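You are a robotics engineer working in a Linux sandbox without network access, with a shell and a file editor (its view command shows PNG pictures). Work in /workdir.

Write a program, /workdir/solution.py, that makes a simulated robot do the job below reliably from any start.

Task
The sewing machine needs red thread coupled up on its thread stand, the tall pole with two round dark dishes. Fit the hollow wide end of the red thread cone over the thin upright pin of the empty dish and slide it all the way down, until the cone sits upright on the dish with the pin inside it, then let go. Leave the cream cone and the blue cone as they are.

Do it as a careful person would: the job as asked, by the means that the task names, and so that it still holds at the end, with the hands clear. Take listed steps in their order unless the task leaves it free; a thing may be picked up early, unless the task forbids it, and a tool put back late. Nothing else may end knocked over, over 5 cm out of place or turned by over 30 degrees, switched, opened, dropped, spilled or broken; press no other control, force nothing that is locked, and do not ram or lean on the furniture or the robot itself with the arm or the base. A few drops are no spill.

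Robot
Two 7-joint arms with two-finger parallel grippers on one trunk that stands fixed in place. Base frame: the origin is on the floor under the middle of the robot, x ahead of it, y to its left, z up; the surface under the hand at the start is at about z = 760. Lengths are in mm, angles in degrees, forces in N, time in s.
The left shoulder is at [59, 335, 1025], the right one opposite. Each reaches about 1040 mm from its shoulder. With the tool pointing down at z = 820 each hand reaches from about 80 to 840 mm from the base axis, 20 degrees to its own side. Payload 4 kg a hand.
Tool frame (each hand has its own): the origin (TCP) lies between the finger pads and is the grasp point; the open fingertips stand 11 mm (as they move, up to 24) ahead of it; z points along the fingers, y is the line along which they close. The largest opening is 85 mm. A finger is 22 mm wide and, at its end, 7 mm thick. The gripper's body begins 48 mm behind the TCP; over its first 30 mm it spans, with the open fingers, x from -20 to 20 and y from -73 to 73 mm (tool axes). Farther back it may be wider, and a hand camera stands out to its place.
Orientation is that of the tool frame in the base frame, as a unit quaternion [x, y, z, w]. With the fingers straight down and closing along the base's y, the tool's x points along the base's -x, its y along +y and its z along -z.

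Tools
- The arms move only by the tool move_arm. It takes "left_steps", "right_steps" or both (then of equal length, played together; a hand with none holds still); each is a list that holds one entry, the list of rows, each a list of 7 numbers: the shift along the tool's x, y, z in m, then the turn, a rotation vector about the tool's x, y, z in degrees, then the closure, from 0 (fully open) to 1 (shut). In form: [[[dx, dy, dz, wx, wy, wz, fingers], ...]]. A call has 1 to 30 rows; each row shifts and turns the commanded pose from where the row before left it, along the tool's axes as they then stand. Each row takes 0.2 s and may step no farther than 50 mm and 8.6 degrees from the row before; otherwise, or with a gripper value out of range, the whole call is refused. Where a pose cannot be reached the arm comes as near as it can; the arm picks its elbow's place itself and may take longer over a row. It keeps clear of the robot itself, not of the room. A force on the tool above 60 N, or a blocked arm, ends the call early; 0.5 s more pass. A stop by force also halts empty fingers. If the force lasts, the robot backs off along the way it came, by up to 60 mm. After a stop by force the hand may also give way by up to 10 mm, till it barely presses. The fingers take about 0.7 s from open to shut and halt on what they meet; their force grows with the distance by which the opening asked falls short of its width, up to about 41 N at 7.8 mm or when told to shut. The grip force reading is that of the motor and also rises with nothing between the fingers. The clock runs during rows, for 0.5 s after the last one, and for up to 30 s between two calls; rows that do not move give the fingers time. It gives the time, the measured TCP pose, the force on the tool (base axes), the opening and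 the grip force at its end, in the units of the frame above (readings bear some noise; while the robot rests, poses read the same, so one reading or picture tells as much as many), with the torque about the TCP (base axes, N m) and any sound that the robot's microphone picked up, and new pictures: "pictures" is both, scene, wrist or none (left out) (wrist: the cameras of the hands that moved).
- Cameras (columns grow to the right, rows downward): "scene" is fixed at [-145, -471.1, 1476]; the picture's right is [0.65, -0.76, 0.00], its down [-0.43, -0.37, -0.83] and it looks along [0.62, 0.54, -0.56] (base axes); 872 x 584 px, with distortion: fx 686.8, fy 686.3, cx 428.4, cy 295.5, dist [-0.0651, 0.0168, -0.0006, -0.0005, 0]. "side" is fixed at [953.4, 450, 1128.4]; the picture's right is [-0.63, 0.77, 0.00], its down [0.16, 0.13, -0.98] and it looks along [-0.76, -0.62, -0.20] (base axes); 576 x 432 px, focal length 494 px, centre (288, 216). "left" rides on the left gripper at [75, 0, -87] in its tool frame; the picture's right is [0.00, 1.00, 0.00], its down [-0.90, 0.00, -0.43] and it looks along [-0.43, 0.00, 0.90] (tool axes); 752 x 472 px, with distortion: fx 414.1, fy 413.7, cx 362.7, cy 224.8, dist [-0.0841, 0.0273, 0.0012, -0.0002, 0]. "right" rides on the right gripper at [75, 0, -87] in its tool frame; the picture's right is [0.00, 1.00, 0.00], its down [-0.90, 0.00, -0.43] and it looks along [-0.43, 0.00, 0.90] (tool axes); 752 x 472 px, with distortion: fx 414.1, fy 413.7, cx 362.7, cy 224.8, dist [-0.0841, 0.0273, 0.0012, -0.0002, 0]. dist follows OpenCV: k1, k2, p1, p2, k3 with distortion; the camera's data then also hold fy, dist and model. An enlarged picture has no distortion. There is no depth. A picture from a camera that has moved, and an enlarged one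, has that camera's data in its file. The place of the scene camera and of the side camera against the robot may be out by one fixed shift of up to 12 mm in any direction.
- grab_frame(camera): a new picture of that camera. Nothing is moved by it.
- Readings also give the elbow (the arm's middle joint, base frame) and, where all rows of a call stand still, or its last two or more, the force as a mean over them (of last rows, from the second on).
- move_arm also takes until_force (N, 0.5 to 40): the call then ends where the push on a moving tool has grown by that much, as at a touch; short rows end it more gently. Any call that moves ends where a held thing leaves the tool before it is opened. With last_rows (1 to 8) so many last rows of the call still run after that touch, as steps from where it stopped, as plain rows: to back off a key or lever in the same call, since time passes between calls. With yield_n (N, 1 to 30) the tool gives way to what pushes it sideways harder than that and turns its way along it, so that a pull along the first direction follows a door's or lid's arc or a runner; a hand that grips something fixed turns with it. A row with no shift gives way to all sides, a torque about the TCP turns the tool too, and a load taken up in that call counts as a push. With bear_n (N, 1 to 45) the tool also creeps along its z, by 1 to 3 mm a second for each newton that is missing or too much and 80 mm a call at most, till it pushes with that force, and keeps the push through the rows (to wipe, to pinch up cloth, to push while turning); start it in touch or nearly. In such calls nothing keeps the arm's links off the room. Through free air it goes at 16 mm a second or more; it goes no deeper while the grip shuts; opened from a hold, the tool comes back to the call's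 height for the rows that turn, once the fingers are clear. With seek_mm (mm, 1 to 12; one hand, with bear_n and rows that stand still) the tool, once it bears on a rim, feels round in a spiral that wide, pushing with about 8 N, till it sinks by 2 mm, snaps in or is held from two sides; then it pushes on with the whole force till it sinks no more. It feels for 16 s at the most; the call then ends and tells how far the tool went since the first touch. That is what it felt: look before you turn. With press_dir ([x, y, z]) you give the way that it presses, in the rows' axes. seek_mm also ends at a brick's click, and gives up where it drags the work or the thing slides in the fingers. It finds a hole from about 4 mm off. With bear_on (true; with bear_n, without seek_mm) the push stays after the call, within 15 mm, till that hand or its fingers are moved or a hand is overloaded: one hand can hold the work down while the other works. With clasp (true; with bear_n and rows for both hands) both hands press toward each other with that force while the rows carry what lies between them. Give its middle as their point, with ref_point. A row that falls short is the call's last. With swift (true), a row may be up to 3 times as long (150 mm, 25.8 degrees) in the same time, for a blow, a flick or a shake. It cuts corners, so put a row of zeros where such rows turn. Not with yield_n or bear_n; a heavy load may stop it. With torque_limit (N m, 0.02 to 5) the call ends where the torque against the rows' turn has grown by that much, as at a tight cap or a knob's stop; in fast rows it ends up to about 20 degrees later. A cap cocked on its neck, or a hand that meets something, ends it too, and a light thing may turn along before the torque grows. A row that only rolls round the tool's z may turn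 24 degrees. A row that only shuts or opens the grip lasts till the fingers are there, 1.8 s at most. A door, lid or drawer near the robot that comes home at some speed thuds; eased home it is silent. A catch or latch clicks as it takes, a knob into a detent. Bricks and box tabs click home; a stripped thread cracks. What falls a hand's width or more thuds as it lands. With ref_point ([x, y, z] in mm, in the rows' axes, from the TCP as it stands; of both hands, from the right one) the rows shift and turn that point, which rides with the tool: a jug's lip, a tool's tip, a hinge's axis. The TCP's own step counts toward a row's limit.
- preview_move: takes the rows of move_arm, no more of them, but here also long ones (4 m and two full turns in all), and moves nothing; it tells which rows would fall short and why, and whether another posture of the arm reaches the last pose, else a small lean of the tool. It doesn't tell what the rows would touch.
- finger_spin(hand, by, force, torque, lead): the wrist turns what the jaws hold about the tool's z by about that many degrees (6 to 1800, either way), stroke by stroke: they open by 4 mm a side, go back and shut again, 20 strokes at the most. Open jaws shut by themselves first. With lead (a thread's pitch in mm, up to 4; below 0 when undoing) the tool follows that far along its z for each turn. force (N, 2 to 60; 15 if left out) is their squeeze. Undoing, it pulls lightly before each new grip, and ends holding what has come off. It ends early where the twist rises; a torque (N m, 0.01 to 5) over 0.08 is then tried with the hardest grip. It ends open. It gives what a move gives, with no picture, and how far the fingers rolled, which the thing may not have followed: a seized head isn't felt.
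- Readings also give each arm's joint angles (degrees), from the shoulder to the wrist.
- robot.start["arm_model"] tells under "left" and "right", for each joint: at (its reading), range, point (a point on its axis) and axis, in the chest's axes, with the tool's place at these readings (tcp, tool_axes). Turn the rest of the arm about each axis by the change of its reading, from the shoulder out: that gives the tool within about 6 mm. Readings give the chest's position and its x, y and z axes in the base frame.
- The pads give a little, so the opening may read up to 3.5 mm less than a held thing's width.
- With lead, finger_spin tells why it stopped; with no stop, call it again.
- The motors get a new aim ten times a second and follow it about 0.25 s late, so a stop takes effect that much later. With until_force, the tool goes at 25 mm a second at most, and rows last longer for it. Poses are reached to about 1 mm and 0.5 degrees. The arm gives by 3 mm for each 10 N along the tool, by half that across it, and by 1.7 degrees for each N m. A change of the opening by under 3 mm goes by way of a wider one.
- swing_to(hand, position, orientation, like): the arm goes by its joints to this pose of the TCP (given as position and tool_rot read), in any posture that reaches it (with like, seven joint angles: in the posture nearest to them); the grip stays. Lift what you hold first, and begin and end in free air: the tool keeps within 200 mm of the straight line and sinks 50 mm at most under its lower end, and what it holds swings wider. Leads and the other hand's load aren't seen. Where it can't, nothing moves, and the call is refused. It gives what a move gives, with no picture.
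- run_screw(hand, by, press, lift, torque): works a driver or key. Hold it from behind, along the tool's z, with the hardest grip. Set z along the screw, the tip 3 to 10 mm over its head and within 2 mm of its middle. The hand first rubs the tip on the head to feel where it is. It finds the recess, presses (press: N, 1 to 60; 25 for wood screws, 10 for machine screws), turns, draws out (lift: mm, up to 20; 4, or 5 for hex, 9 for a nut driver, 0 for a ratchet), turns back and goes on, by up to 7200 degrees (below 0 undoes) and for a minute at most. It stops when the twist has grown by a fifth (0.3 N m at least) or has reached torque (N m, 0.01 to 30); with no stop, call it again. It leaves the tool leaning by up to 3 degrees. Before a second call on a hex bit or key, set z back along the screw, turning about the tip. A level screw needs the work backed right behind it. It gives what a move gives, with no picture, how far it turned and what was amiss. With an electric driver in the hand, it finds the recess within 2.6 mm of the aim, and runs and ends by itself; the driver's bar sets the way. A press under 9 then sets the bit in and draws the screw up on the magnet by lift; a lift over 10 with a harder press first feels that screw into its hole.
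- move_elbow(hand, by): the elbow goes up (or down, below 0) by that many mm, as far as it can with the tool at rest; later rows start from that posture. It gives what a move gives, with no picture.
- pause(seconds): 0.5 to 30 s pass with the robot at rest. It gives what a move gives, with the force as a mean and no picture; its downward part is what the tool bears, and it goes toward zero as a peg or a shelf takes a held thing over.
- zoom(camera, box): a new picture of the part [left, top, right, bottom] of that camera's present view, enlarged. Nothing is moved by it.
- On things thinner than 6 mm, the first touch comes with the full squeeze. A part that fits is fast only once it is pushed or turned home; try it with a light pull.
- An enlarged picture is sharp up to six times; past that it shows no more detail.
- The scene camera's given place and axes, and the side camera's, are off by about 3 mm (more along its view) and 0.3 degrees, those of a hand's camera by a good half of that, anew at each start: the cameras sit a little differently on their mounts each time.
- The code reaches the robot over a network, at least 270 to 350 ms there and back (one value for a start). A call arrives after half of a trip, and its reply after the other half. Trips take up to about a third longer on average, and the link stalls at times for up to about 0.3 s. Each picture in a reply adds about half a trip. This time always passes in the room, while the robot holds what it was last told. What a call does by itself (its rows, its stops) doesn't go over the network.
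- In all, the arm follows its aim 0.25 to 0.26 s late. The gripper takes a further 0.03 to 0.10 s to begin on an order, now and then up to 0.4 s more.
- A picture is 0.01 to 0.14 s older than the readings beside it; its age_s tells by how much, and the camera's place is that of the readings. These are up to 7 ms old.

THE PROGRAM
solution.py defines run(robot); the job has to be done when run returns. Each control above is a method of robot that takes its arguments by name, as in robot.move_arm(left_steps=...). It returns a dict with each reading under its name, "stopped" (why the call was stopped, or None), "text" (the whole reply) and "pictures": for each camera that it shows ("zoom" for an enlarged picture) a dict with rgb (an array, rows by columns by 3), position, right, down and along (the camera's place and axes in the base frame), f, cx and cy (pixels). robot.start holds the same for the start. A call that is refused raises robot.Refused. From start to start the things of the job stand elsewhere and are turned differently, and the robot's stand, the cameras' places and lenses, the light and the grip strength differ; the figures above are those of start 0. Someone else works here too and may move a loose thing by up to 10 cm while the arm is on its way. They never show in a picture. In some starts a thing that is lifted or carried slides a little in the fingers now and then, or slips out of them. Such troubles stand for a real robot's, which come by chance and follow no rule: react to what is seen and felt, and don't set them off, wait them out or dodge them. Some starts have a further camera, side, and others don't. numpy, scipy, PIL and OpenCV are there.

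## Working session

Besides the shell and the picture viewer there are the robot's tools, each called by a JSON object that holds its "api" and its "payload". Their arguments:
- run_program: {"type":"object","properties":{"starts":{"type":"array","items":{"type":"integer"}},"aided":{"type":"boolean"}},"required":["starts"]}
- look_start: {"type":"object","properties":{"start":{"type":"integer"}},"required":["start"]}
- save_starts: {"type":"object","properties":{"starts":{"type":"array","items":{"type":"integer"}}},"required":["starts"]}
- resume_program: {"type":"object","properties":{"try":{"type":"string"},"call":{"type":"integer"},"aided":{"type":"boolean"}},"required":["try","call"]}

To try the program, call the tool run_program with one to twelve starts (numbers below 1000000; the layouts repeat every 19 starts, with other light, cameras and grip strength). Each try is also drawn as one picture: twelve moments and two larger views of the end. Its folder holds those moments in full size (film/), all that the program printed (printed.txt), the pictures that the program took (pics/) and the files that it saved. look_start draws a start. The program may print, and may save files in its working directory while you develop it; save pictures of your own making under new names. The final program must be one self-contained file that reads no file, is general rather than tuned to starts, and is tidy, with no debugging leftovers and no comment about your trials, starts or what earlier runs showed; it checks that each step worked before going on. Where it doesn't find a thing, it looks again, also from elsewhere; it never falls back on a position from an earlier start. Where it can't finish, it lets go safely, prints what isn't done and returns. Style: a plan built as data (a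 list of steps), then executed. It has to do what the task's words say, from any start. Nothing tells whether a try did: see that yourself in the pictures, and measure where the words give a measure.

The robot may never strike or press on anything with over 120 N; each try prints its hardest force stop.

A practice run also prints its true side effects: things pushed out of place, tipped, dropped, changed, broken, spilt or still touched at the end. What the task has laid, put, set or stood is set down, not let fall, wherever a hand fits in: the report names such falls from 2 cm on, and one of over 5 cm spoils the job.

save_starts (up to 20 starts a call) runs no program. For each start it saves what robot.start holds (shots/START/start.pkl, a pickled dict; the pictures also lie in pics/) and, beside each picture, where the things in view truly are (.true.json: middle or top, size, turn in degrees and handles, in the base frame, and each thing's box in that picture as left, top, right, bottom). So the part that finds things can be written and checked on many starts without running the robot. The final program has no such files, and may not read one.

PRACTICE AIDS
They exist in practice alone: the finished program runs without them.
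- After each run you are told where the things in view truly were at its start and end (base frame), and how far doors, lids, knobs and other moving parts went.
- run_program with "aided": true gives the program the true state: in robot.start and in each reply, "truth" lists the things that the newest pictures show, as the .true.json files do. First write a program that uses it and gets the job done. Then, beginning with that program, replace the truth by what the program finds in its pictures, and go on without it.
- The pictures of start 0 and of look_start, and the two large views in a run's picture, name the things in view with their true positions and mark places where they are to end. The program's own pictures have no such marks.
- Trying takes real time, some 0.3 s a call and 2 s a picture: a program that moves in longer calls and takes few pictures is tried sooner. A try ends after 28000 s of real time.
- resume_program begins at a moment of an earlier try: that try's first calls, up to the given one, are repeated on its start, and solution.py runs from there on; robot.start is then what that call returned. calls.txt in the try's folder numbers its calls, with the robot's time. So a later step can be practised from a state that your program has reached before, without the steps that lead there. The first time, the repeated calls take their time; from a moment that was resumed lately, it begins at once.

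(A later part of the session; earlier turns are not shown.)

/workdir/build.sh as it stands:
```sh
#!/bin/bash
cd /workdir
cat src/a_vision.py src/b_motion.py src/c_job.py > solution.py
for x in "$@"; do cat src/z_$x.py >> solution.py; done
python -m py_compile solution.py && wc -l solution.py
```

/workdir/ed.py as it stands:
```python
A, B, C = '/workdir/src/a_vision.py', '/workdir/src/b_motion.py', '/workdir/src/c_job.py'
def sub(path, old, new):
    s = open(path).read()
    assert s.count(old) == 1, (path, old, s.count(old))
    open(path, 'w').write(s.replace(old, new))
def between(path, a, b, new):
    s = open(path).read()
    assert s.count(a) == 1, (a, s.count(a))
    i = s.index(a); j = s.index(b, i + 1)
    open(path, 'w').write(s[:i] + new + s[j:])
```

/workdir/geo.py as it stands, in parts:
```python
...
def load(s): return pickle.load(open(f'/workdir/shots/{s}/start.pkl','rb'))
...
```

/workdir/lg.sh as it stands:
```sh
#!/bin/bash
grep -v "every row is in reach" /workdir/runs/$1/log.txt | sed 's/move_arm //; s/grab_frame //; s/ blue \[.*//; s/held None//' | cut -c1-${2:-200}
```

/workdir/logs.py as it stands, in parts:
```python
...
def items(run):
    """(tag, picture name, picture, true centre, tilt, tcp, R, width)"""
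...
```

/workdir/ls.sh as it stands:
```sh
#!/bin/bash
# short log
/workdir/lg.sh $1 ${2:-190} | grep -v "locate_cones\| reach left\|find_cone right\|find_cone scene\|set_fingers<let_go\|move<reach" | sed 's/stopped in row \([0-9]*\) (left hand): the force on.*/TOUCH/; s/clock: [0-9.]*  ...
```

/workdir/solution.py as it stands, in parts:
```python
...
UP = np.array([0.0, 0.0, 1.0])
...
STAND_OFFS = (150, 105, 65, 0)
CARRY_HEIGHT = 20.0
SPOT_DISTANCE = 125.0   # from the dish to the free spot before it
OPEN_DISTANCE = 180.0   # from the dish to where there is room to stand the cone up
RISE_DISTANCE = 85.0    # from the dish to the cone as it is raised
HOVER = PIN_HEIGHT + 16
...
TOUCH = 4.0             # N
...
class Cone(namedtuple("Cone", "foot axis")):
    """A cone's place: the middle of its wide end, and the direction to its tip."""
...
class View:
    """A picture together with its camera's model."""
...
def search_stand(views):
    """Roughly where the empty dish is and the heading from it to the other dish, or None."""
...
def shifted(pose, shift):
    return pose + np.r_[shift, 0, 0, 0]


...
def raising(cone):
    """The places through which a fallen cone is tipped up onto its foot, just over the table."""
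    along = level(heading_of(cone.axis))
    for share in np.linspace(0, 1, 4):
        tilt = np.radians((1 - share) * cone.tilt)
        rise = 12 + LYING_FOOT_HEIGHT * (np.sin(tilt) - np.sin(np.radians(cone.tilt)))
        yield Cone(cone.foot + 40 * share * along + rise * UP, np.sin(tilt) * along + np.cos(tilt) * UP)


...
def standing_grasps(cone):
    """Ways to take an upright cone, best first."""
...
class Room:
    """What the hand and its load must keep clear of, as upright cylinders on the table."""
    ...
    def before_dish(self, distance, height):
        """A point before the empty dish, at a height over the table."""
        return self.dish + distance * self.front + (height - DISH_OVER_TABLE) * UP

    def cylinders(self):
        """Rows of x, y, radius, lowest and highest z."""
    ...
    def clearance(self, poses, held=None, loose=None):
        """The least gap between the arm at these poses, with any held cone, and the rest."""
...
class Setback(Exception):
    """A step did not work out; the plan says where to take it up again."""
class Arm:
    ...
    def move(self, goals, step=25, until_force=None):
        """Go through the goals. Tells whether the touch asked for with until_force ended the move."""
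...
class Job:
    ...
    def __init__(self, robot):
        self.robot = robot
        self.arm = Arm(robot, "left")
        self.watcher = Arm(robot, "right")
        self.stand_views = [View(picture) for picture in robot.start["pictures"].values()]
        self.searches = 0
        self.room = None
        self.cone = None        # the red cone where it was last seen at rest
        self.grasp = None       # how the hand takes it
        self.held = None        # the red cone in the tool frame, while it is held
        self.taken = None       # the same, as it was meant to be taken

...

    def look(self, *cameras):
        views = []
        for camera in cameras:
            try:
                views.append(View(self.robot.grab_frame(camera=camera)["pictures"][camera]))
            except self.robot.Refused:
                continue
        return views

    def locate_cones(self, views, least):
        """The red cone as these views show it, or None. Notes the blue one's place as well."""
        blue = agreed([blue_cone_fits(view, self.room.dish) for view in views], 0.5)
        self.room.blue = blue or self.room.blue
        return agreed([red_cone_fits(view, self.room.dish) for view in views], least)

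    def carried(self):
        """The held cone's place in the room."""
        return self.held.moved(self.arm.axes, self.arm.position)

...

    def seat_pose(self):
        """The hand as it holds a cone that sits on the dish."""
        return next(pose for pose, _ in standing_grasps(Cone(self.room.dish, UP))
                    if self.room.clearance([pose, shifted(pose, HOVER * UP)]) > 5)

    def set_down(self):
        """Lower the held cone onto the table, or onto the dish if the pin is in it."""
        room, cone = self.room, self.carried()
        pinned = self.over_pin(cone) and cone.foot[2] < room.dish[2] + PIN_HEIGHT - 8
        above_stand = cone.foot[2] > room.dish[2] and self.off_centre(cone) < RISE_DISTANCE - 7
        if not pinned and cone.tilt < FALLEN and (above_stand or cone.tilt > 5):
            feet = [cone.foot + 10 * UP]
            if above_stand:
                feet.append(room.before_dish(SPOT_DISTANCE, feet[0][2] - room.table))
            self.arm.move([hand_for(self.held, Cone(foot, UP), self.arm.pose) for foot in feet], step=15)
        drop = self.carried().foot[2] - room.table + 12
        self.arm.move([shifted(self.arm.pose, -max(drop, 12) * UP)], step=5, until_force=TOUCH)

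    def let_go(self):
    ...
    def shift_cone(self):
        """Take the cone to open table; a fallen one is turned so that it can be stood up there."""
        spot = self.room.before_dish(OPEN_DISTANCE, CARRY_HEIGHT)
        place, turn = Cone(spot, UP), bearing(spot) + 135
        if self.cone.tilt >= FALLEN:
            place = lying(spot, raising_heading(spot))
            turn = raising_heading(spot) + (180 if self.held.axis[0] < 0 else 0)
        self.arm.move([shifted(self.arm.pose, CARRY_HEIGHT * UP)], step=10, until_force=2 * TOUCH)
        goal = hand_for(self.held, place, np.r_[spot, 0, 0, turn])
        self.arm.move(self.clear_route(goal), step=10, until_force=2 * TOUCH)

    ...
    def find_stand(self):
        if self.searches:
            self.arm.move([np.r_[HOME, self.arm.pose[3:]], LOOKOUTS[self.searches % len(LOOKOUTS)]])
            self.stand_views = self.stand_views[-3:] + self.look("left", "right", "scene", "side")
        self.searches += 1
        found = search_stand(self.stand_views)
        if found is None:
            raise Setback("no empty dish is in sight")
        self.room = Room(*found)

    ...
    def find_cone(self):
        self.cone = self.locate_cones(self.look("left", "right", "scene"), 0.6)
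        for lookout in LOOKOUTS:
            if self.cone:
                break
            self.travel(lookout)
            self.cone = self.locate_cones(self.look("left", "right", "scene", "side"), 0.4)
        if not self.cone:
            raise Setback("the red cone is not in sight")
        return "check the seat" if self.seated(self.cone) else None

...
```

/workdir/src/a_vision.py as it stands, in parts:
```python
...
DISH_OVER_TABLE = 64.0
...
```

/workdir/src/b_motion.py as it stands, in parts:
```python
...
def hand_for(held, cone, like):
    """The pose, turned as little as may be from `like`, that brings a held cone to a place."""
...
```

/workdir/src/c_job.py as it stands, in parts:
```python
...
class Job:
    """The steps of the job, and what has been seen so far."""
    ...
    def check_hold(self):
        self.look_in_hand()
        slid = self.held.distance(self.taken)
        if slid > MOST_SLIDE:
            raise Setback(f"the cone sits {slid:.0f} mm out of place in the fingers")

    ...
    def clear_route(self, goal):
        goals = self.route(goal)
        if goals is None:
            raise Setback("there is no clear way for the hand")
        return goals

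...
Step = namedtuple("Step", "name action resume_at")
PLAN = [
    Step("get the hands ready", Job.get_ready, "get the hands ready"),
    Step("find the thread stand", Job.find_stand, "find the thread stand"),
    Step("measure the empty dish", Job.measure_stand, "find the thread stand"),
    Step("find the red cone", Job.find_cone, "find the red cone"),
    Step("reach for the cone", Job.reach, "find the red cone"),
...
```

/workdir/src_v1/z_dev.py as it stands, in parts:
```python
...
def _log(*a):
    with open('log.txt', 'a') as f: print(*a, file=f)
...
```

```bash
cd /workdir && ls runs/014_start34; ./lg.sh 014_start34 150 | grep -A400 DROP | grep "DROP\|SETBACK\|find_cone left\|set_down\|set_fingers\|stand_cone_up\|shift_cone\|hover\|lower\|_drop" | sed 's/ J=.*\]//; s/ J=.*//' | grep -v "raise_elbow"
```

```text
calls.txt
film
film.png
log.txt
pics
printed.txt
solution.py
   DROP at 62.877713699296024
31 move<_drop t=64.3 p=[498.7, 109.8, 985.1] w=50.7 F=[-0.8, 0.1, -0.9]
32 move<_drop t=65.6 p=[518.3, 110.4, 985.8] w=50.7 F=[0.9, -1.2, -1.5]
33 _drop<_run_module_as_main t=68.3 p=[518.2, 110.4, 986.1] w=56.6 F=[-1.0, 0.4, -0.1]
34 set_fingers<_drop t=70.2 p=[518.2, 110.4, 986.1] w=0.0 F=[0.9, -0.1, 0.1]
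   SETBACK dropped on purpose
36 set_fingers<let_go<make_safe t=74.8 p=[476.5, 207.7, 1093.5] w=84.9 F=[0.3, -0.3, -0.7]
37 find_cone left T[400.0, 165.0, 784.0]/96
54 set_fingers<grip t=111.8 p=[396.3, 167.9, 787.2] w=48.9 F=[0.6, 0.7, -0.2]
55 move<shift_cone<put_right t=113.8 p=[395.9, 167.0, 807.8] w=48.9 F=[-0.3, 0.7, -0.6]
57 move<shift_cone<put_right t=117.7 p=[401.5, 116.0, 812.0] w=48.9 F=[0.6, 0.5, -1.7]
58 move<set_down<put_right t=119.4 p=[400.6, 115.7, 803.1] w=49.4 F=[0.1, 0.6, -0.5] stopped in 
59 set_fingers<let_go<put_right t=121.1 p=[400.2, 115.1, 803.4] w=85.1 F=[-0.5, 0.6, -0.8]
61 find_cone left T[404.0, 120.0, 784.0]/96
74 set_fingers<grip t=146.6 p=[399.8, 111.7, 787.9] w=49.7 F=[-0.5, -0.5, 0.0]
75 move<stand_cone_up<put_right t=148.0 p=[397.5, 113.0, 801.5] w=49.7 F=[0.9, -0.3, -1.3]
77 look_in_hand<stand_cone_up<put_right left T[403.0, 121.0, 797.0]/96
78 move<stand_cone_up<put_right t=152.2 p=[397.2, 107.1, 831.1] w=49.7 F=[-0.2, 0.2, -0.9]
80 look_in_hand<stand_cone_up<put_right left T[401.0, 113.0, 822.0]/65
81 move<stand_cone_up<put_right t=156.1 p=[403.2, 119.4, 847.1] w=49.7 F=[0.3, 0.3, -0.4]
83 look_in_hand<stand_cone_up<put_right left T[403.0, 120.0, 836.0]/33
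84 move<stand_cone_up<put_right t=160.4 p=[416.6, 139.1, 837.4] w=49.7 F=[0.0, 0.5, -1.0]
86 look_in_hand<stand_cone_up<put_right left T[413.0, 135.0, 828.0]/0
87 move<set_down<put_right t=164.3 p=[416.0, 139.2, 827.2] w=49.7 F=[0.5, -0.6, 0.1] stopped in 
88 set_fingers<let_go<put_right t=166.0 p=[416.0, 139.1, 827.2] w=85.0 F=[0.2, 0.5, -0.2]
90 find_cone left T[413.0, 135.0, 818.0]/0
103 set_fingers<grip t=189.4 p=[413.0, 132.1, 827.6] w=50.0 F=[-0.1, -0.4, 0.3]
109 move<hover<_drop t=197.5 p=[496.4, 110.6, 981.9] w=0.0 F=[-1.0, 0.3, -0.1] stopped in row 7 (
   SETBACK the left arm stopped in row 7 (left hand): the held thing left the tool
111 set_fingers<let_go<make_safe t=201.9 p=[457.8, 207.2, 1089.3] w=85.1 F=[0.3, -0.3, -0.2]
112 find_cone left T[455.0, 202.0, 784.0]/96
133 set_fingers<grip t=243.9 p=[452.2, 206.2, 787.2] w=48.9 F=[0.3, -0.2, 0.0]
134 move<shift_cone<put_right t=245.7 p=[453.1, 205.3, 807.5] w=48.9 F=[0.4, 0.6, 2.4]
136 move<shift_cone<put_right t=251.1 p=[401.4, 116.4, 813.4] w=48.9 F=[0.1, -1.0, -1.8]
137 move<set_down<put_right t=252.7 p=[401.6, 117.7, 807.6] w=48.9 F=[0.2, 0.8, 0.2] stopped in r
138 set_fingers<let_go<put_right t=254.4 p=[401.5, 117.6, 807.6] w=85.1 F=[0.1, 0.4, 0.3]
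140 find_cone left T[405.0, 123.0, 784.0]/96
153 set_fingers<grip t=279.1 p=[399.2, 115.6, 790.0] w=49.6 F=[-0.3, -0.3, 1.0]
154 move<stand_cone_up<put_right t=280.4 p=[399.0, 116.1, 801.0] w=49.6 F=[-0.1, 0.9, -0.8]
156 look_in_hand<stand_cone_up<put_right left T[405.0, 124.0, 794.0]/95
157 move<stand_cone_up<put_right t=284.7 p=[398.4, 112.1, 832.1] w=49.6 F=[0.1, 0.1, -0.3]
159 look_in_hand<stand_cone_up<put_right left T[401.0, 116.0, 822.0]/65
160 move<stand_cone_up<put_right t=288.5 p=[405.6, 123.6, 847.0] w=49.6 F=[0.2, -0.8, -1.4]
162 look_in_hand<stand_cone_up<put_right left T[405.0, 123.0, 835.0]/33
163 move<stand_cone_up<put_right t=292.6 p=[419.5, 143.3, 837.7] w=49.1 F=[0.0, -0.1, -1.5]
165 look_in_hand<stand_cone_up<put_right left T[415.0, 137.0, 825.0]/1
166 move<set_down<put_right t=296.5 p=[419.7, 143.4, 830.6] w=49.1 F=[0.6, -0.5, -0.5] stopped
167 set_fingers<let_go<put_right t=298.2 p=[419.0, 144.0, 830.7] w=85.0 F=[0.0, -0.3, 0.3]
169 find_cone left T[416.0, 137.0, 818.0]/0
189 set_fingers<grip t=330.0 p=[425.2, 48.7, 827.4] w=50.2 F=[0.0, -0.4, 0.0]
   SETBACK the cone sits 29 mm out of place in the fingers
195 move<set_down<make_safe t=337.0 p=[454.8, 116.6, 849.1] w=45.2 F=[0.8, 1.0, 0.8] stopped i
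196 set_fingers<let_go<make_safe t=338.7 p=[454.7, 115.5, 848.7] w=85.4 F=[0.6, -0.2, -0.7]
198 find_cone left T[458.0, 97.0, 818.0]/0
211 set_fingers<grip t=360.4 p=[458.8, 96.6, 826.7] w=50.9 F=[0.5, 0.1, -0.1]
   SETBACK the cone sits 19 mm out of place in the fingers
214 move<set_down<make_safe t=364.5 p=[459.5, 96.6, 846.6] w=46.0 F=[-0.9, 0.8, 0.4] stopped i
215 set_fingers<let_go<make_safe t=366.2 p=[459.5, 96.6, 846.6] w=85.1 F=[0.7, -0.3, 0.0]
217 find_cone left T[460.0, 95.0, 818.0]/0
230 set_fingers<grip t=387.0 p=[458.5, 94.4, 829.7] w=49.4 F=[0.8, 0.1, 3.4]
236 move<hover<_drop t=393.9 p=[496.0, 113.2, 986.4] w=49.4 F=[-0.1, -0.5, -1.6]
237 look_in_hand<check_hold<hover<_drop left T[497.0, 114.0, 974.0]/1
238 move<hover<_drop t=396.7 p=[580.4, 110.0, 985.3] w=49.4 F=[0.5, 0.3, -0.8]
239 look_in_hand<hover<_drop left T[581.0, 110.0, 974.0]/1
240 move<lower t=402.4 p=[580.0, 108.8, 894.0] w=49.4 F=[-1.3, -0.2, 0.0] stopped in row 20 (l
241 look_in_hand<lower left T[581.0, 109.0, 882.0]/1
242 set_fingers<let_go t=404.8 p=[580.0, 108.8, 894.0] w=84.8 F=[0.4, -0.1, -0.2]
```

```bash
cd /workdir && printf 'def run(robot):\n    robot.pause(seconds=1)\n' > solution.py && sed -n '36,38p;60,62p' runs/014_start34/calls.txt | cut -c1-120
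```

```text
36 74.8 s move_arm
37 75.2 s grab_frame
38 75.8 s grab_frame
60 123.6 s move_arm
61 124.0 s grab_frame
62 124.5 s grab_frame
```

{"api": "resume_program", "payload": {"try": "014_start34", "call": 37, "aided": true}}

```text
start 34: the program ran to its end; ended at 75 s after 1 calls; force stops 0; side effects: cone was dropped, not set down; picture: runs/015_start34/film.png
truly, at the start (base frame, mm): thread cone middle [285.0, -130.0, 818.0], turned 20.0 degrees; right thread stand dish top [580.0, 110.0, 824.0], turned 90.0 degrees; thread cone middle [580.0, -10.0, 882.0], turned 90.0 degrees; thread cone middle [395.0, -300.0, 818.0], turned 90.0 degrees; test swatch middle [560.0, -170.0, 760.0]; pocket facing middle [565.0, -320.0, 760.0]; flat screwdriver middle [638.0, 50.0, 772.0], turned 92.0 degrees; full bobbin middle [703.0, 150.0, 768.0], turned 90.0 degrees; empty bobbin middle [703.0, 118.0, 768.0], turned 90.0 degrees
truly, at the end (base frame, mm): thread cone middle [460.0, 149.0, 818.0], turned 91.0 degrees; right thread stand dish top [580.0, 110.0, 824.0], turned 90.0 degrees; thread cone middle [580.0, -10.0, 882.0], turned 90.0 degrees; thread cone middle [395.0, -300.0, 818.0], turned 90.0 degrees; flat screwdriver middle [638.0, 50.0, 772.0], turned 92.0 degrees; full bobbin middle [703.0, 150.0, 768.0], turned 90.0 degrees; empty bobbin middle [703.0, 118.0, 768.0], turned 90.0 degrees; bobbin tray middle [720.0, 150.0, 768.0], turned 94.0 degrees; empty bobbin middle [737.0, 182.0, 768.0], turned 90.0 degrees; full bobbin middle [737.0, 150.0, 768.0], turned 90.0 degrees; full bobbin middle [737.0, 118.0, 768.0], turned 90.0 degrees
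truly, parts that move: table drawer slides from 0 (shut) to 220 (open) mm: 0 at the start, 0 to 0 on the way, 0 at the end
```

```bash
cd /workdir && python - <<'EOF'
from ed import *
sub(A, 'CARRY_HEIGHT = 20.0\n', 'CARRY_HEIGHT = 20.0\nLIFT = 12.0             # just off the table\n')
sub(B, 'rise = 12 + LYING', 'rise = LIFT + LYING')
sub(C, 'spot = self.room.before_dish(OPEN_DISTANCE, CARRY_HEIGHT)', 'spot = self.room.before_dish(OPEN_DISTANCE, LIFT)')
sub(C, "        self.arm.move([shifted(self.arm.pose, CARRY_HEIGHT * UP)], step=10, until_force=2 * TOUCH)\n", "        self.arm.move([shifted(self.arm.pose, LIFT * UP)], step=10, until_force=2 * TOUCH)\n")
sub(C, 'feet = [cone.foot + 10 * UP]', 'feet = [cone.foot + LIFT * UP]')
sub(C, '''        drop = self.carried().foot[2] - room.table + 12
        self.arm.move([shifted(self.arm.pose, -max(drop, 12) * UP)], step=5, until_force=TOUCH)
''', '''        drop = max(self.carried().foot[2] - room.table, 0) + LIFT
        self.arm.move([shifted(self.arm.pose, -drop * UP)], step=5, until_force=TOUCH)
''')
between(C, '    def seat_pose', '    def set_down', '''    def seat_pose(self):
        """The hand as it holds a cone that sits on the dish."""
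        for pose, use in standing_grasps(Cone(self.room.dish, UP)):
            if use == "seat" and self.room.clearance([pose, shifted(pose, HOVER * UP)]) > 5:
                return pose
        raise Setback("there is no room for the hand at the dish")

''')
EOF
./build.sh && cat > k7.py <<'EOF'
from solution import *
np.set_printoptions(precision=0, suppress=True, linewidth=200)
class J(Job):
    def __init__(s): s.room=Room(np.array([580,110,824.]),-90); s.room.blue=Cone(np.array([395,-300,760.]),UP)
j=J(); cyl=j.room.cylinders()
print('seat',j.seat_pose())
for x in range(560,219,-30):
    row=''
    for y in range(170,-341,-30):
        c=Cone(np.array([x,y,760.]),UP)
        low=cyl[cyl[:,3]<870]
        if (np.hypot(x-low[:,0],y-low[:,1])-low[:,2]).min()<28: row+='   ## '; continue
        j.cone=c; gs=list(standing_grasps(c)); os_=list(map(j.rate,gs)); i=min(range(len(gs)),key=lambda i:-os_[i][0])
        row+=f'{os_[i][0]:3.0f}{"abc"[i//9]}{i%9} '
    print(x,row)
EOF
python k7.py; for s in 15 16 17 18 20 22 23 24 25 27; do ls runs/011_start$s/pics | grep -c side.png; done | tr '\n' ' '
```

```text
982 solution.py
seat [580. 110. 892.  17. -42. 112.]
560    ##    ##    ##    ##    ##    ##    ##    ##    ##   3b8  12a7  12a6  12a6  12a4  12a4  12a4  12a4  12a4 
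530  12a0    ##    ##    ##   2c2    ##    ##    ##   6c8  12a8  12a6  12a6  12a4  12a4  12a4  12a4  12a2  12a2 
500  12a0  12a2  12a6  12a7  12a7  12a4  12a7  12a7  12a7  12a6  12a4  12a4  12a2  12a2  12a2  12a2  12c1  12b6 
470  12a0  12a0  12a0  12a0  12a0  12a0  12a0  12a2  12a2  12a2  12a2  12a2  12a2  12a2  12a2  12c3  12c5  12c6 
440  12a0  12a0  12a0  12a0  12a0  12a0  12a0  12a0  12a0  12a0  12a0  12a0  12a0  12a0  12b0    ##    ##  12c7 
410  12a0  12a0  12a0  12a0  12a0  12a0  12a0  12a0  12a0  12a0  12a0  12a0  12a0  12a0    ##    ##    ##    ## 
380  12a0  12a0  12a0  12a0  12a0  12a0  12a0  12a0  12a0  12a0  12a0  12a0  12a0  12a0    ##    ##    ##    ## 
350  12a0  12a0  12a0  12a0  12a0  12a0  12a0  12a0  12a0  12a0  12a0  12a0  12a0  12a0  12a6    ##    ##  12c1 
320  12a0  12a0  12a0  12a0  12a0  12a0  12a0  12a0  12a0  12a0  12a0  12a0  12a0  12a0  12a4  12a7  12a8  12c1 
290  12a0  12a0  12a0  12a0  12a0  12a0  12a0  12a0  12a0  12a0  12a0  12a0  12a0  12a0  12a0  12a4  12a6  12a6 
260  12a0  12a0  12a0  12a0  12a0  12a0  12a0  12a0  12a0  12a0  12a0  12a0  12a0  12a0  12a0  12a0  12a0  12a2 
230  12a0  12a0  12a0  12a0  12a0  12a0  12a0  12a0  12a0  12a0  12a0  12a0  12a0  12a0  12a0  12a0  12a0  12a0 
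1 1 1 1 1 1 1 1 1 1 
```

```bash
cd /workdir && for d in shots/*; do [ -z "$(ls $d/pics | grep side)" ] && echo -n "$d "; done; echo; ls shots | wc -l; for d in runs/*; do [ -z "$(ls $d/pics | grep side)" ] && echo -n "$d "; done
cat > src/z_place.py <<'EOF'


# ---- development only: first put the cone at an awkward place
_carry = Job.carry
_PLACES = [(-80, -60), (-52, -182), (-80, -420), (-140, -355), (-255, -400), (-15, -235), (-320, -430), (-320, -60)]
def _place(self):
    if getattr(self, 'placed', False): return _carry(self)
    k = _WHICH(self)
    foot = self.room.dish + np.r_[_PLACES[k], 20 - DISH_OVER_TABLE]
    _log('   PLACE', k, foot)
    c = Cone(foot, UP)
    g = max((g for g in standing_grasps(c) if g.use == 'seat'), key=lambda g: min(self.room.clearance([g.pose]), 12))
    self.arm.move([shifted(self.arm.pose, 20 * UP)], step=10)
    self.arm.move(self.clear_route(hand_for(self.held, c, g.pose)), step=20)
    self.check_hold()
    self.placed = True
    raise Setback('placed on purpose')
PLAN[[s.name for s in PLAN].index("carry the cone to the stand")] = Step("carry the cone to the stand", _place, "find the red cone")
EOF
for s in 16 17 24 27 31 32 15 18; do grep -h -m1 "" runs/011_start$s/calls.txt 2>/dev/null | head -1; done; python - <<'EOF'
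from geo import load
d=load(0); print([k for k in d if k not in('pictures',)])
EOF
```

```text
38
runs/015_start34 1 2.7 s move_arm
1 2.7 s move_arm
1 3.1 s move_arm
1 4.0 s move_arm
1 3.7 s move_arm
1 3.4 s move_arm
['stopped', 'text', 'clock', 'left_position', 'left_tool_rot', 'left_force', 'left_moment', 'left_gripper_width', 'left_grasp_force', 'left_joint angles', 'left_elbow', 'right_position', 'right_tool_rot', 'right_force', 'right_moment', 'right_gripper_width', 'right_grasp_force', 'right_joint angles', 'right_elbow', 'chest position', 'chest axes', 'arm_model']
```

```bash
cd /workdir && python - <<'EOF'
from ed import *
between(C, '    def look(self', '    def locate_cones', '''    def look(self, *cameras):
        return [View(self.robot.grab_frame(camera=camera)["pictures"][camera]) for camera in cameras]

''')
sub(C, '''        self.searches = 0
''', '''        self.cameras = ["left", "right", "scene"] + (["side"] if "side" in robot.start["pictures"] else [])
        self.searches = 0
''')
sub(C, 'self.stand_views[-3:] + self.look("left", "right", "scene", "side")', 'self.stand_views[-3:] + self.look(*self.cameras)')
sub(C, 'self.locate_cones(self.look("left", "right", "scene", "side"), 0.4)', 'self.locate_cones(self.look(*self.cameras), 0.4)')
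EOF
./build.sh; cat > t_side.py <<'EOF'
from solution import *
from geo import load, truth
import os, json, glob
np.set_printoptions(precision=0, suppress=True)
for s in sorted(map(int, os.listdir('shots'))):
    d = load(s)
    T = None
    for f in glob.glob(f'shots/{s}/pics/*.true.json'):
        j = json.load(open(f)); j = j if isinstance(j, list) else j.get('things', j)
        for t in j:
            if 'dish' in t['name']: T = np.array(t.get('centre') or t.get('top'))
    out = []
    for skip in ((), ('side',)):
        r = search_stand([View(p) for k, p in d['pictures'].items() if k not in skip])
        out.append('None' if r is None else f'{np.linalg.norm(r[0]-T):.0f}/{r[1]:.0f}')
    print(s, *out, end=' | ')
EOF
python t_side.py
```

```text
977 solution.py
0 4/-88 3/-89 | 1 6/-87 4/-91 | 2 3/-90 8/-90 | 3 4/-90 4/-87 | 4 4/-90 4/-90 | 5 2/-90 4/-88 | 6 6/-89 8/-88 | 7 4/-91 4/-91 | 8 6/-90 6/-90 | 9 3/-90 3/-90 | 10 4/-90 2/-91 | 11 2/-91 2/-90 | 12 4/-90 4/-90 | 13 3/-90 2/-88 | 14 3/-90 3/-89 | 15 4/-88 4/-87 | 16 4/-90 4/-89 | 17 6/-90 6/-87 | 18 6/-87 6/-89 | 19 2/-90 2/-90 | 20 0/-91 0/-93 | 21 7/-89 0/-92 | 22 3/-92 2/-88 | 23 0/-89 0/-89 | 24 8/-86 7/-90 | 25 4/-89 6/-89 | 26 4/-90 4/-91 | 27 4/-89 6/-88 | 28 4/-88 4/-88 | 29 8/-87 3/-88 | 30 2/-90 4/-89 | 31 6/-88 6/-88 | 32 3/-89 3/-88 | 33 6/-90 6/-88 | 34 2/-92 4/-90 | 35 0/-90 0/-90 | 36 4/-89 4/-89 | 37 6/-90 4/-92 | 
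```

```bash
cd /workdir && python - <<'EOF'
from geo import load
tab={}
for k,s in enumerate([16,17,24,27,31,32,1,5]):
    tab[round(load(s)['left_position'][0]+load(s)['left_position'][1])]=k
open('src/z_place.py','a').write(f'''
_TAB = {tab}
def _WHICH(self):
    v = sum(self.robot.start['left_position'][:2])
    return _TAB[min(_TAB, key=lambda k: abs(k - v))]
''')
print(tab)
EOF
./build.sh dev place
```

```text
{454: 0, 620: 1, 609: 2, 602: 3, 574: 4, 610: 5, 509: 6, 591: 7}
1041 solution.py
```

{"api": "run_program", "payload": {"starts": [16,17,24,27,31,32,1,5], "aided": true}}

```text
start 16: the program ran to its end; ended at 112 s after 65 calls; force stops 0; side effects: none; picture: runs/016_start16/film.png
truly, at the start (base frame, mm): thread cone middle [408.0, -130.0, 818.0], turned 132.0 degrees; right thread stand dish top [580.0, 60.0, 824.0], turned 90.0 degrees; thread cone middle [580.0, -60.0, 882.0], turned 90.0 degrees; thread cone middle [395.0, -350.0, 818.0], turned 90.0 degrees
truly, at the end (base frame, mm): thread cone middle [580.0, 59.0, 882.0], turned 97.0 degrees; right thread stand dish top [580.0, 60.0, 824.0], turned 90.0 degrees; thread cone middle [580.0, -60.0, 882.0], turned 90.0 degrees; full bobbin middle [703.0, 100.0, 768.0], turned 90.0 degrees; empty bobbin middle [703.0, 68.0, 768.0], turned 90.0 degrees; bobbin tray middle [720.0, 100.0, 768.0], turned 94.0 degrees; empty bobbin middle [737.0, 132.0, 768.0], turned 90.0 degrees; flat screwdriver middle [638.0, 0.0, 772.0], turned 92.0 degrees; full bobbin middle [737.0, 100.0, 768.0], turned 90.0 degrees; full bobbin middle [737.0, 68.0, 768.0], turned 90.0 degrees; marking chalk middle [838.0, 128.0, 763.0], turned 140.0 degrees; thread cone middle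 [395.0, -350.0, 818.0], turned 90.0 degrees; lint brush middle [856.0, -41.0, 764.0], turned 165.0 degrees; test swatch middle [560.0, -220.0, 760.0]
truly, parts that move: handwheel turns from 0 (shut) to 360 (open) degrees: 0 at the start, 0 to 0 on the way, 0 at the end
carry the cone to the stand: placed on purpose
Done: the red cone sits upright on the dish with the pin inside it.

start 17: the program ran to its end; ended at 152 s after 88 calls; force stops 0; side effects: none; picture: runs/016_start17/film.png
truly, at the start (base frame, mm): thread cone middle [402.0, -69.0, 818.0], turned 80.0 degrees; right thread stand dish top [630.0, 110.0, 824.0], turned 90.0 degrees; thread cone middle [445.0, -300.0, 818.0], turned 90.0 degrees; thread cone middle [630.0, -10.0, 882.0], turned 90.0 degrees
truly, at the end (base frame, mm): thread cone middle [633.0, 111.0, 882.0], turned 114.0 degrees; right thread stand dish top [630.0, 110.0, 824.0], turned 90.0 degrees; thread cone middle [630.0, -10.0, 882.0], turned 90.0 degrees; full bobbin middle [753.0, 150.0, 768.0], turned 90.0 degrees; empty bobbin middle [753.0, 118.0, 768.0], turned 90.0 degrees; flat screwdriver middle [688.0, 50.0, 772.0], turned 92.0 degrees; bobbin tray middle [770.0, 150.0, 768.0], turned 94.0 degrees; empty bobbin middle [787.0, 182.0, 768.0], turned 90.0 degrees; full bobbin middle [787.0, 150.0, 768.0], turned 90.0 degrees; full bobbin middle [787.0, 118.0, 768.0], turned 90.0 degrees; marking chalk middle [888.0, 178.0, 763.0], turned 140.0 degrees; thread cone middle [445.0, -300.0, 818.0], turned 90.0 degrees; lint brush middle [906.0, 8.0, 764.0], turned 165.0 degrees; test swatch middle [610.0, -170.0, 760.0]
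truly, parts that move: table drawer slides from 0 (shut) to 220 (open) mm: 0 at the start, 0 to 0 on the way, 0 at the end; handwheel turns from 0 (shut) to 360 (open) degrees: 0 at the start, 0 to 0 on the way, 0 at the end
carry the cone to the stand: placed on purpose
Done: the red cone sits upright on the dish with the pin inside it.

start 24: the program ran to its end; ended at 164 s after 104 calls; force stops 0; side effects: none; picture: runs/016_start24/film.png
truly, at the start (base frame, mm): thread cone middle [385.0, -60.0, 818.0], turned -148.0 degrees; right thread stand dish top [630.0, 110.0, 824.0], turned 90.0 degrees; thread cone middle [630.0, -10.0, 882.0], turned 90.0 degrees; thread cone middle [445.0, -300.0, 818.0], turned 90.0 degrees
truly, at the end (base frame, mm): thread cone middle [630.0, 109.0, 882.0], turned -135.0 degrees; right thread stand dish top [630.0, 110.0, 824.0], turned 90.0 degrees; thread cone middle [630.0, -10.0, 882.0], turned 90.0 degrees; full bobbin middle [753.0, 150.0, 768.0], turned 90.0 degrees; empty bobbin middle [753.0, 118.0, 768.0], turned 90.0 degrees; flat screwdriver middle [688.0, 50.0, 772.0], turned 92.0 degrees; bobbin tray middle [770.0, 150.0, 768.0], turned 94.0 degrees; empty bobbin middle [787.0, 182.0, 768.0], turned 90.0 degrees; full bobbin middle [787.0, 150.0, 768.0], turned 90.0 degrees; full bobbin middle [787.0, 118.0, 768.0], turned 90.0 degrees; marking chalk middle [888.0, 178.0, 763.0], turned 140.0 degrees; thread cone middle [445.0, -300.0, 818.0], turned 90.0 degrees; lint brush middle [906.0, 8.0, 764.0], turned 165.0 degrees; test swatch middle [610.0, -170.0, 760.0]
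truly, parts that move: table drawer slides from 0 (shut) to 220 (open) mm: 0 at the start, 0 to 0 on the way, 0 at the end; lamp button slides from 0 (shut) to 2 (open) mm: -0 at the start, -0 to -0 on the way, -0 at the end; handwheel turns from 0 (shut) to 360 (open) degrees: 0 at the start, 0 to 0 on the way, 0 at the end; lamp gooseneck turns from 0 (shut) to -30 (open) degrees: 0.2 at the start, 0.2 to 0.2 on the way, 0.2 at the end
carry the cone to the stand: placed on purpose
Done: the red cone sits upright on the dish with the pin inside it.

start 27: the program ran to its end; ended at 147 s after 88 calls; force stops 0; side effects: none; picture: runs/016_start27/film.png
truly, at the start (base frame, mm): thread cone middle [446.0, -134.0, 818.0], turned 126.0 degrees; right thread stand dish top [580.0, 60.0, 824.0], turned 90.0 degrees; thread cone middle [580.0, -60.0, 882.0], turned 90.0 degrees; thread cone middle [395.0, -350.0, 818.0], turned 90.0 degrees; test swatch middle [560.0, -220.0, 760.0]; pocket facing middle [565.0, -370.0, 760.0]; flat screwdriver middle [638.0, 0.0, 772.0], turned 92.0 degrees
truly, at the end (base frame, mm): thread cone middle [578.0, 59.0, 882.0], turned 153.0 degrees; right thread stand dish top [580.0, 60.0, 824.0], turned 90.0 degrees; thread cone middle [580.0, -60.0, 882.0], turned 90.0 degrees; full bobbin middle [703.0, 100.0, 768.0], turned 90.0 degrees; empty bobbin middle [703.0, 68.0, 768.0], turned 90.0 degrees; bobbin tray middle [720.0, 100.0, 768.0], turned 94.0 degrees; empty bobbin middle [737.0, 132.0, 768.0], turned 90.0 degrees; flat screwdriver middle [638.0, 0.0, 772.0], turned 92.0 degrees; full bobbin middle [737.0, 100.0, 768.0], turned 90.0 degrees; full bobbin middle [737.0, 68.0, 768.0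], turned 90.0 degrees; marking chalk middle [838.0, 128.0, 763.0], turned 140.0 degrees; thread cone middle [395.0, -350.0, 818.0], turned 90.0 degrees; lint brush middle [856.0, -41.0, 764.0], turned 165.0 degrees; test swatch middle [560.0, -220.0, 760.0]
truly, parts that move: handwheel turns from 0 (shut) to 360 (open) degrees: 0 at the start, 0 to 0 on the way, 0 at the end
carry the cone to the stand: placed on purpose
Done: the red cone sits upright on the dish with the pin inside it.

start 31: the program ran to its end; ended at 122 s after 70 calls; force stops 0; side effects: none; picture: runs/016_start31/film.png
truly, at the start (base frame, mm): thread cone middle [406.0, -137.0, 818.0], turned -21.0 degrees; right thread stand dish top [630.0, 60.0, 824.0], turned 90.0 degrees; thread cone middle [445.0, -350.0, 818.0], turned 90.0 degrees; thread cone middle [630.0, -60.0, 882.0], turned 90.0 degrees; test swatch middle [610.0, -220.0, 760.0]; pocket facing middle [615.0, -370.0, 760.0]
truly, at the end (base frame, mm): thread cone middle [629.0, 61.0, 882.0], turned 2.0 degrees; right thread stand dish top [630.0, 60.0, 824.0], turned 90.0 degrees; thread cone middle [630.0, -60.0, 882.0], turned 90.0 degrees; full bobbin middle [753.0, 100.0, 768.0], turned 90.0 degrees; empty bobbin middle [753.0, 68.0, 768.0], turned 90.0 degrees; bobbin tray middle [770.0, 100.0, 768.0], turned 94.0 degrees; flat screwdriver middle [688.0, 0.0, 772.0], turned 92.0 degrees; empty bobbin middle [787.0, 132.0, 768.0], turned 90.0 degrees; full bobbin middle [787.0, 100.0, 768.0], turned 90.0 degrees; full bobbin middle [787.0, 68.0, 768.0], turned 90.0 degrees; marking chalk middle [888.0, 128.0, 763.0], turned 140.0 degrees; thread cone middle [445.0, -350.0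, 818.0], turned 90.0 degrees; lint brush middle [906.0, -41.0, 764.0], turned 165.0 degrees; test swatch middle [610.0, -220.0, 760.0]
truly, parts that move: table drawer slides from 0 (shut) to 220 (open) mm: 0 at the start, 0 to 0 on the way, 0 at the end; handwheel turns from 0 (shut) to 360 (open) degrees: 0 at the start, 0 to 0 on the way, 0 at the end
carry the cone to the stand: placed on purpose
Done: the red cone sits upright on the dish with the pin inside it.

start 32: the program ran to its end; ended at 187 s after 114 calls; force stops 0; side effects: none; picture: runs/016_start32/film.png
truly, at the start (base frame, mm): thread cone middle [379.0, -84.0, 818.0], turned -12.0 degrees; right thread stand dish top [530.0, 110.0, 824.0], turned 90.0 degrees; thread cone middle [530.0, -10.0, 882.0], turned 90.0 degrees; test swatch middle [510.0, -170.0, 760.0]; thread cone middle [345.0, -300.0, 818.0], turned 90.0 degrees; pocket facing middle [515.0, -320.0, 760.0]; flat screwdriver middle [588.0, 50.0, 772.0], turned 92.0 degrees; handwheel middle [820.0, -201.0, 960.0], turned to 0.0 degrees (shut 0.0, open 360.0); full bobbin middle [653.0, 150.0, 768.0], turned 90.0 degrees; empty bobbin middle [653.0, 118.0, 768.0], turned 90.0 degrees
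truly, at the end (base frame, mm): thread cone middle [531.0, 108.0, 882.0], turned 91.0 degrees; right thread stand dish top [530.0, 110.0, 824.0], turned 90.0 degrees; thread cone middle [530.0, -10.0, 882.0], turned 90.0 degrees; full bobbin middle [653.0, 150.0, 768.0], turned 90.0 degrees; empty bobbin middle [653.0, 118.0, 768.0], turned 90.0 degrees; bobbin tray middle [670.0, 150.0, 768.0], turned 94.0 degrees; flat screwdriver middle [588.0, 50.0, 772.0], turned 92.0 degrees; empty bobbin middle [687.0, 182.0, 768.0], turned 90.0 degrees; full bobbin middle [687.0, 150.0, 768.0], turned 90.0 degrees; full bobbin middle [687.0, 118.0, 768.0], turned 90.0 degrees; marking chalk middle [788.0, 178.0, 763.0], turned 140.0 degrees; thread cone middle [345.0, -300.0, 818.0], turned 90.0 degrees; lint brush middle [806.0, 8.0, 764.0], turned 165.0 degrees
truly, parts that move: handwheel turns from 0 (shut) to 360 (open) degrees: 0 at the start, 0 to 0 on the way, 0 at the end
carry the cone to the stand: the cone sits 32 mm out of place in the fingers
carry the cone to the stand: placed on purpose
carry the cone to the stand: the cone sits 43 mm out of place in the fingers
Done: the red cone sits upright on the dish with the pin inside it.

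start 1: the program ran to its end; ended at 148 s after 94 calls; force stops 0; side effects: none; picture: runs/016_start1/film.png
truly, at the start (base frame, mm): thread cone middle [452.0, -75.0, 818.0], turned 77.0 degrees; right thread stand dish top [580.0, 110.0, 824.0], turned 90.0 degrees; thread cone middle [395.0, -300.0, 818.0], turned 90.0 degrees; thread cone middle [580.0, -10.0, 882.0], turned 90.0 degrees; test swatch middle [560.0, -170.0, 760.0]; pocket facing middle [565.0, -320.0, 760.0]
truly, at the end (base frame, mm): thread cone middle [581.0, 109.0, 882.0], turned 85.0 degrees; right thread stand dish top [580.0, 110.0, 824.0], turned 90.0 degrees; thread cone middle [580.0, -10.0, 882.0], turned 90.0 degrees; full bobbin middle [703.0, 150.0, 768.0], turned 90.0 degrees; empty bobbin middle [703.0, 118.0, 768.0], turned 90.0 degrees; bobbin tray middle [720.0, 150.0, 768.0], turned 94.0 degrees; flat screwdriver middle [638.0, 50.0, 772.0], turned 92.0 degrees; empty bobbin middle [737.0, 182.0, 768.0], turned 90.0 degrees; full bobbin middle [737.0, 150.0, 768.0], turned 90.0 degrees; full bobbin middle [737.0, 118.0, 768.0], turned 90.0 degrees; marking chalk middle [838.0, 178.0, 763.0], turned 140.0 degrees; thread cone middle [395.0, -300.0, 818.0], turned 90.0 degrees; lint brush middle [856.0, 9.0, 764.0], turned 165.0 degrees; test swatch middle [560.0, -170.0, 760.0]
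truly, parts that move: handwheel turns from 0 (shut) to 360 (open) degrees: 0 at the start, 0 to 0 on the way, 0 at the end
carry the cone to the stand: placed on purpose
carry the cone to the stand: the cone sits 27 mm out of place in the fingers
Done: the red cone sits upright on the dish with the pin inside it.

start 5: the program ran to its end; ended at 99 s after 62 calls; force stops 0; side effects: none; picture: runs/016_start5/film.png
truly, at the start (base frame, mm): thread cone middle [385.0, -60.0, 818.0], turned -148.0 degrees; right thread stand dish top [630.0, 110.0, 824.0], turned 90.0 degrees; thread cone middle [630.0, -10.0, 882.0], turned 90.0 degrees; thread cone middle [445.0, -300.0, 818.0], turned 90.0 degrees; test swatch middle [610.0, -170.0, 760.0]; pocket facing middle [615.0, -320.0, 760.0]
truly, at the end (base frame, mm): thread cone middle [631.0, 108.0, 882.0], turned -118.0 degrees; right thread stand dish top [630.0, 110.0, 824.0], turned 90.0 degrees; thread cone middle [630.0, -10.0, 882.0], turned 90.0 degrees; full bobbin middle [753.0, 150.0, 768.0], turned 90.0 degrees; empty bobbin middle [753.0, 118.0, 768.0], turned 90.0 degrees; flat screwdriver middle [688.0, 50.0, 772.0], turned 92.0 degrees; bobbin tray middle [770.0, 150.0, 768.0], turned 94.0 degrees; empty bobbin middle [787.0, 182.0, 768.0], turned 90.0 degrees; full bobbin middle [787.0, 150.0, 768.0], turned 90.0 degrees; full bobbin middle [787.0, 118.0, 768.0], turned 90.0 degrees; marking chalk middle [888.0, 178.0, 763.0], turned 140.0 degrees; thread cone middle [445.0, -300.0, 818.0], turned 90.0 degrees; lint brush middle [906.0, 9.0, 764.0], turned 165.0 degrees; test swatch middle [610.0, -170.0, 760.0]
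truly, parts that move: table drawer slides from 0 (shut) to 220 (open) mm: 0 at the start, 0 to 0 on the way, 0 at the end; handwheel turns from 0 (shut) to 360 (open) degrees: 0 at the start, 0 to 0 on the way, 0 at the end
carry the cone to the stand: placed on purpose
Done: the red cone sits upright on the dish with the pin inside it.
```

```bash
cd /workdir && cat > stat.py <<'EOF'
import sys,re,glob,numpy as np
for d in sorted(sum((glob.glob(f'runs/{a}_*') for a in sys.argv[1:]),[])):
    t=open(d+'/log.txt').read()
    F=np.array([eval(x) for x in re.findall(r' F=(\[[^]]*\])',t)]); E=np.array([eval(x) for x in re.findall(r' el=(\[[^]]*\])',t)])[2:]
    J=np.array([eval(x) for x in re.findall(r' J=(\[[^]]*\])',t)])[2:]
    print(d[5:], 'maxF %.1f'%np.linalg.norm(F,axis=1).max(), 'elbow y',E[:,1].min(),E[:,1].max(),'J6',J[:,5].min(),J[:,5].max(),'J7',J[:,6].min(),J[:,6].max(),'short',t.count('fall short'),'home',t.count('go_home')//2,'shift',t.count('shift_cone')//2, 'blocked',t.count('blocked'))
EOF
mv stat.py st.py; python st.py 014 016; ./ls.sh 016_start32 165 | grep -A70 "placed on" | sed 's/ el=.*//' | grep -v raise_elbow | head -34
```

```text
014_start16 maxF 2.1 elbow y -23 389 J6 27 85 J7 -152 6 short 0 home 1 shift 1 blocked 0
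014_start25 maxF 2.5 elbow y 152 351 J6 39 84 J7 -135 -20 short 0 home 0 shift 0 blocked 0
014_start30 maxF 4.1 elbow y 132 343 J6 39 84 J7 -136 -17 short 0 home 0 shift 0 blocked 0
014_start31 maxF 2.4 elbow y -6 399 J6 26 88 J7 -154 114 short 0 home 3 shift 1 blocked 0
014_start32 maxF 2.3 elbow y 2 408 J6 15 88 J7 -155 -3 short 0 home 1 shift 1 blocked 0
014_start33 maxF 3.1 elbow y 192 342 J6 44 84 J7 -135 -20 short 0 home 0 shift 0 blocked 0
014_start34 maxF 3.5 elbow y -13 434 J6 18 88 J7 -161 68 short 0 home 3 shift 3 blocked 0
014_start35 maxF 4.7 elbow y -25 398 J6 33 90 J7 -147 -18 short 0 home 0 shift 1 blocked 0
016_start1 maxF 2.1 elbow y 52 345 J6 36 84 J7 -135 -12 short 0 home 0 shift 0 blocked 0
016_start16 maxF 3.4 elbow y -3 336 J6 7 84 J7 -134 -29 short 0 home 0 shift 0 blocked 0
016_start17 maxF 3.1 elbow y 62 657 J6 -79 84 J7 -135 71 short 1 home 0 shift 1 blocked 0
016_start24 maxF 2.6 elbow y 37 356 J6 35 84 J7 -135 -20 short 16 home 0 shift 2 blocked 0
016_start27 maxF 2.2 elbow y 44 341 J6 31 84 J7 -135 -16 short 0 home 0 shift 2 blocked 0
016_start31 maxF 3.2 elbow y -15 346 J6 -15 89 J7 -135 -34 short 0 home 0 shift 0 blocked 0
016_start32 maxF 7.3 elbow y -18 335 J6 -46 84 J7 -135 -19 short 0 home 0 shift 0 blocked 0
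016_start5 maxF 1.9 elbow y 206 354 J6 41 84 J7 -135 -5 short 0 home 0 shift 0 blocked 0
   SETBACK placed on purpose
57 move<set_down<make_safe t=102.1 p=[515.8, -126.1, 830.0] w=50.2 F=[0.3, -0.4, 0.1] J=[82, 53, 34, 96, -135, -17, -101]
59 move<let_go<make_safe t=106.2 p=[407.4, -118.9, 936.5] w=85.1 F=[0.2, -0.9, -0.4] J=[94, 35, 31, 102, -136, -35, -99]
60 find_cone left T[513.0, -124.0, 819.0]/1
64 move<approach<reach t=111.6 p=[409.5, -115.3, 935.2] w=85.1 F=[0.2, 0.3, 0.1] J=[95, 36, 33, 104, -137, -32, -100]
73 set_fingers<grip t=125.7 p=[512.5, -124.7, 830.6] w=49.4 F=[0.1, 0.0, -0.1] J=[79, 50, 29, 98, -122, -19, -113]
74 move<carry<_place t=127.3 p=[512.2, -124.2, 849.8] w=49.4 F=[-1.3, -0.7, -0.8] J=[78, 48, 26, 98, -123, -21, -110]
75 check_hold<carry<_place left T[513.0, -124.0, 838.0]/1
       look_in_hand -> [ 512.9 -124.   839.4] tilt 1.4 hd 132 held [47.  -0.3 49.7] off 1.7
77 move<carry<_place t=130.5 p=[442.9, -125.9, 851.8] w=35.7 F=[0.4, 1.8, 1.6] J=[89, 46, 30, 104, -123, -23, -117]
78 check_hold<carry<_place left T[478.0, -130.0, 818.0]/1
       look_in_hand -> [ 477.5 -130.2  820. ] tilt 2.5 hd 173 held [37.6 -0.5 89.6] off 42.5
   SETBACK the cone sits 43 mm out of place in the fingers
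79 move<set_down<make_safe t=132.5 p=[443.0, -125.7, 851.7] w=35.1 F=[-0.1, 0.6, 1.3] J=[89, 46, 30, 104, -124, -23, -116]
81 move<let_go<make_safe t=137.1 p=[336.7, -115.2, 955.9] w=85.0 F=[-1.2, 0.5, 0.1] J=[99, 30, 24, 106, -130, -43, -111]
82 find_cone left T[478.0, -130.0, 818.0]/0
86 move<approach<reach t=144.8 p=[409.1, -52.7, 935.1] w=85.0 F=[-0.6, -0.4, -0.5] J=[96, 31, 68, 131, -114, 34, -72]
95 set_fingers<grip t=158.9 p=[478.4, -131.7, 828.1] w=50.3 F=[-0.1, 0.5, 0.0] J=[72, 46, 35, 116, -141, 31, -52]
96 move<carry<_place t=160.3 p=[478.7, -131.4, 848.5] w=50.3 F=[-0.5, -0.8, -1.1] J=[71, 43, 34, 116, -138, 28, -53]
97 check_hold<carry<_place left T[477.0, -131.0, 838.0]/0
       look_in_hand -> [ 476.9 -130.1  840.1] tilt 1.1 hd 143 held [47.7 -0.1 46.2] off 3.5
99 move<carry<_place t=163.2 p=[407.7, -131.5, 848.3] w=50.3 F=[0.7, 0.5, -0.7] J=[84, 42, 39, 124, -149, 29, -49]
100 move<carry<_place t=164.9 p=[407.8, -53.0, 850.3] w=50.3 F=[-1.0, 0.4, -1.6] J=[69, 38, 39, 133, -132, 44, -40]
101 move<carry<_place t=166.7 p=[406.5, 26.3, 849.1] w=50.3 F=[0.9, -1.4, -1.2] J=[51, 37, 41, 137, -112, 58, -30]
102 move<carry<_place t=168.5 p=[403.4, 107.5, 850.9] w=50.3 F=[0.3, 0.2, -0.4] J=[33, 40, 44, 135, -91, 70, -19]
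103 check_hold<carry<_place left T[402.0, 108.0, 841.0]/0
       look_in_hand -> [403.1 109.1 842.7] tilt 0.3 hd 76 held [47.6  0.3 45.9] off 2.7
104 move<hover t=171.5 p=[446.2, 104.9, 982.5] w=50.3 F=[-0.1, 0.2, -0.6] J=[45, 18, 52, 125, -74, 61, -55]
105 check_hold<hover left T[445.0, 106.0, 972.0]/0
       look_in_hand -> [445.2 106.8 973.7] tilt 0.5 hd 102 held [48.2 -0.5 46.3] off 2.8
106 move<hover t=174.2 p=[530.0, 109.1, 986.0] w=50.3 F=[-0.4, -0.1, -1.6] J=[38, 28, 51, 110, -75, 69, -60]
107 hover left T[528.0, 110.0, 976.0]/1
       look_in_hand -> [529.1 111.2 978.1] tilt 0.5 hd 43 held [47.5 -0.3 45.8] off 3.6
108 move<lower t=180.0 p=[531.9, 106.8, 893.9] w=49.3 F=[-0.1, 0.8, 0.5] J=[34, 39, 45, 115, -87, 67, -44]
```

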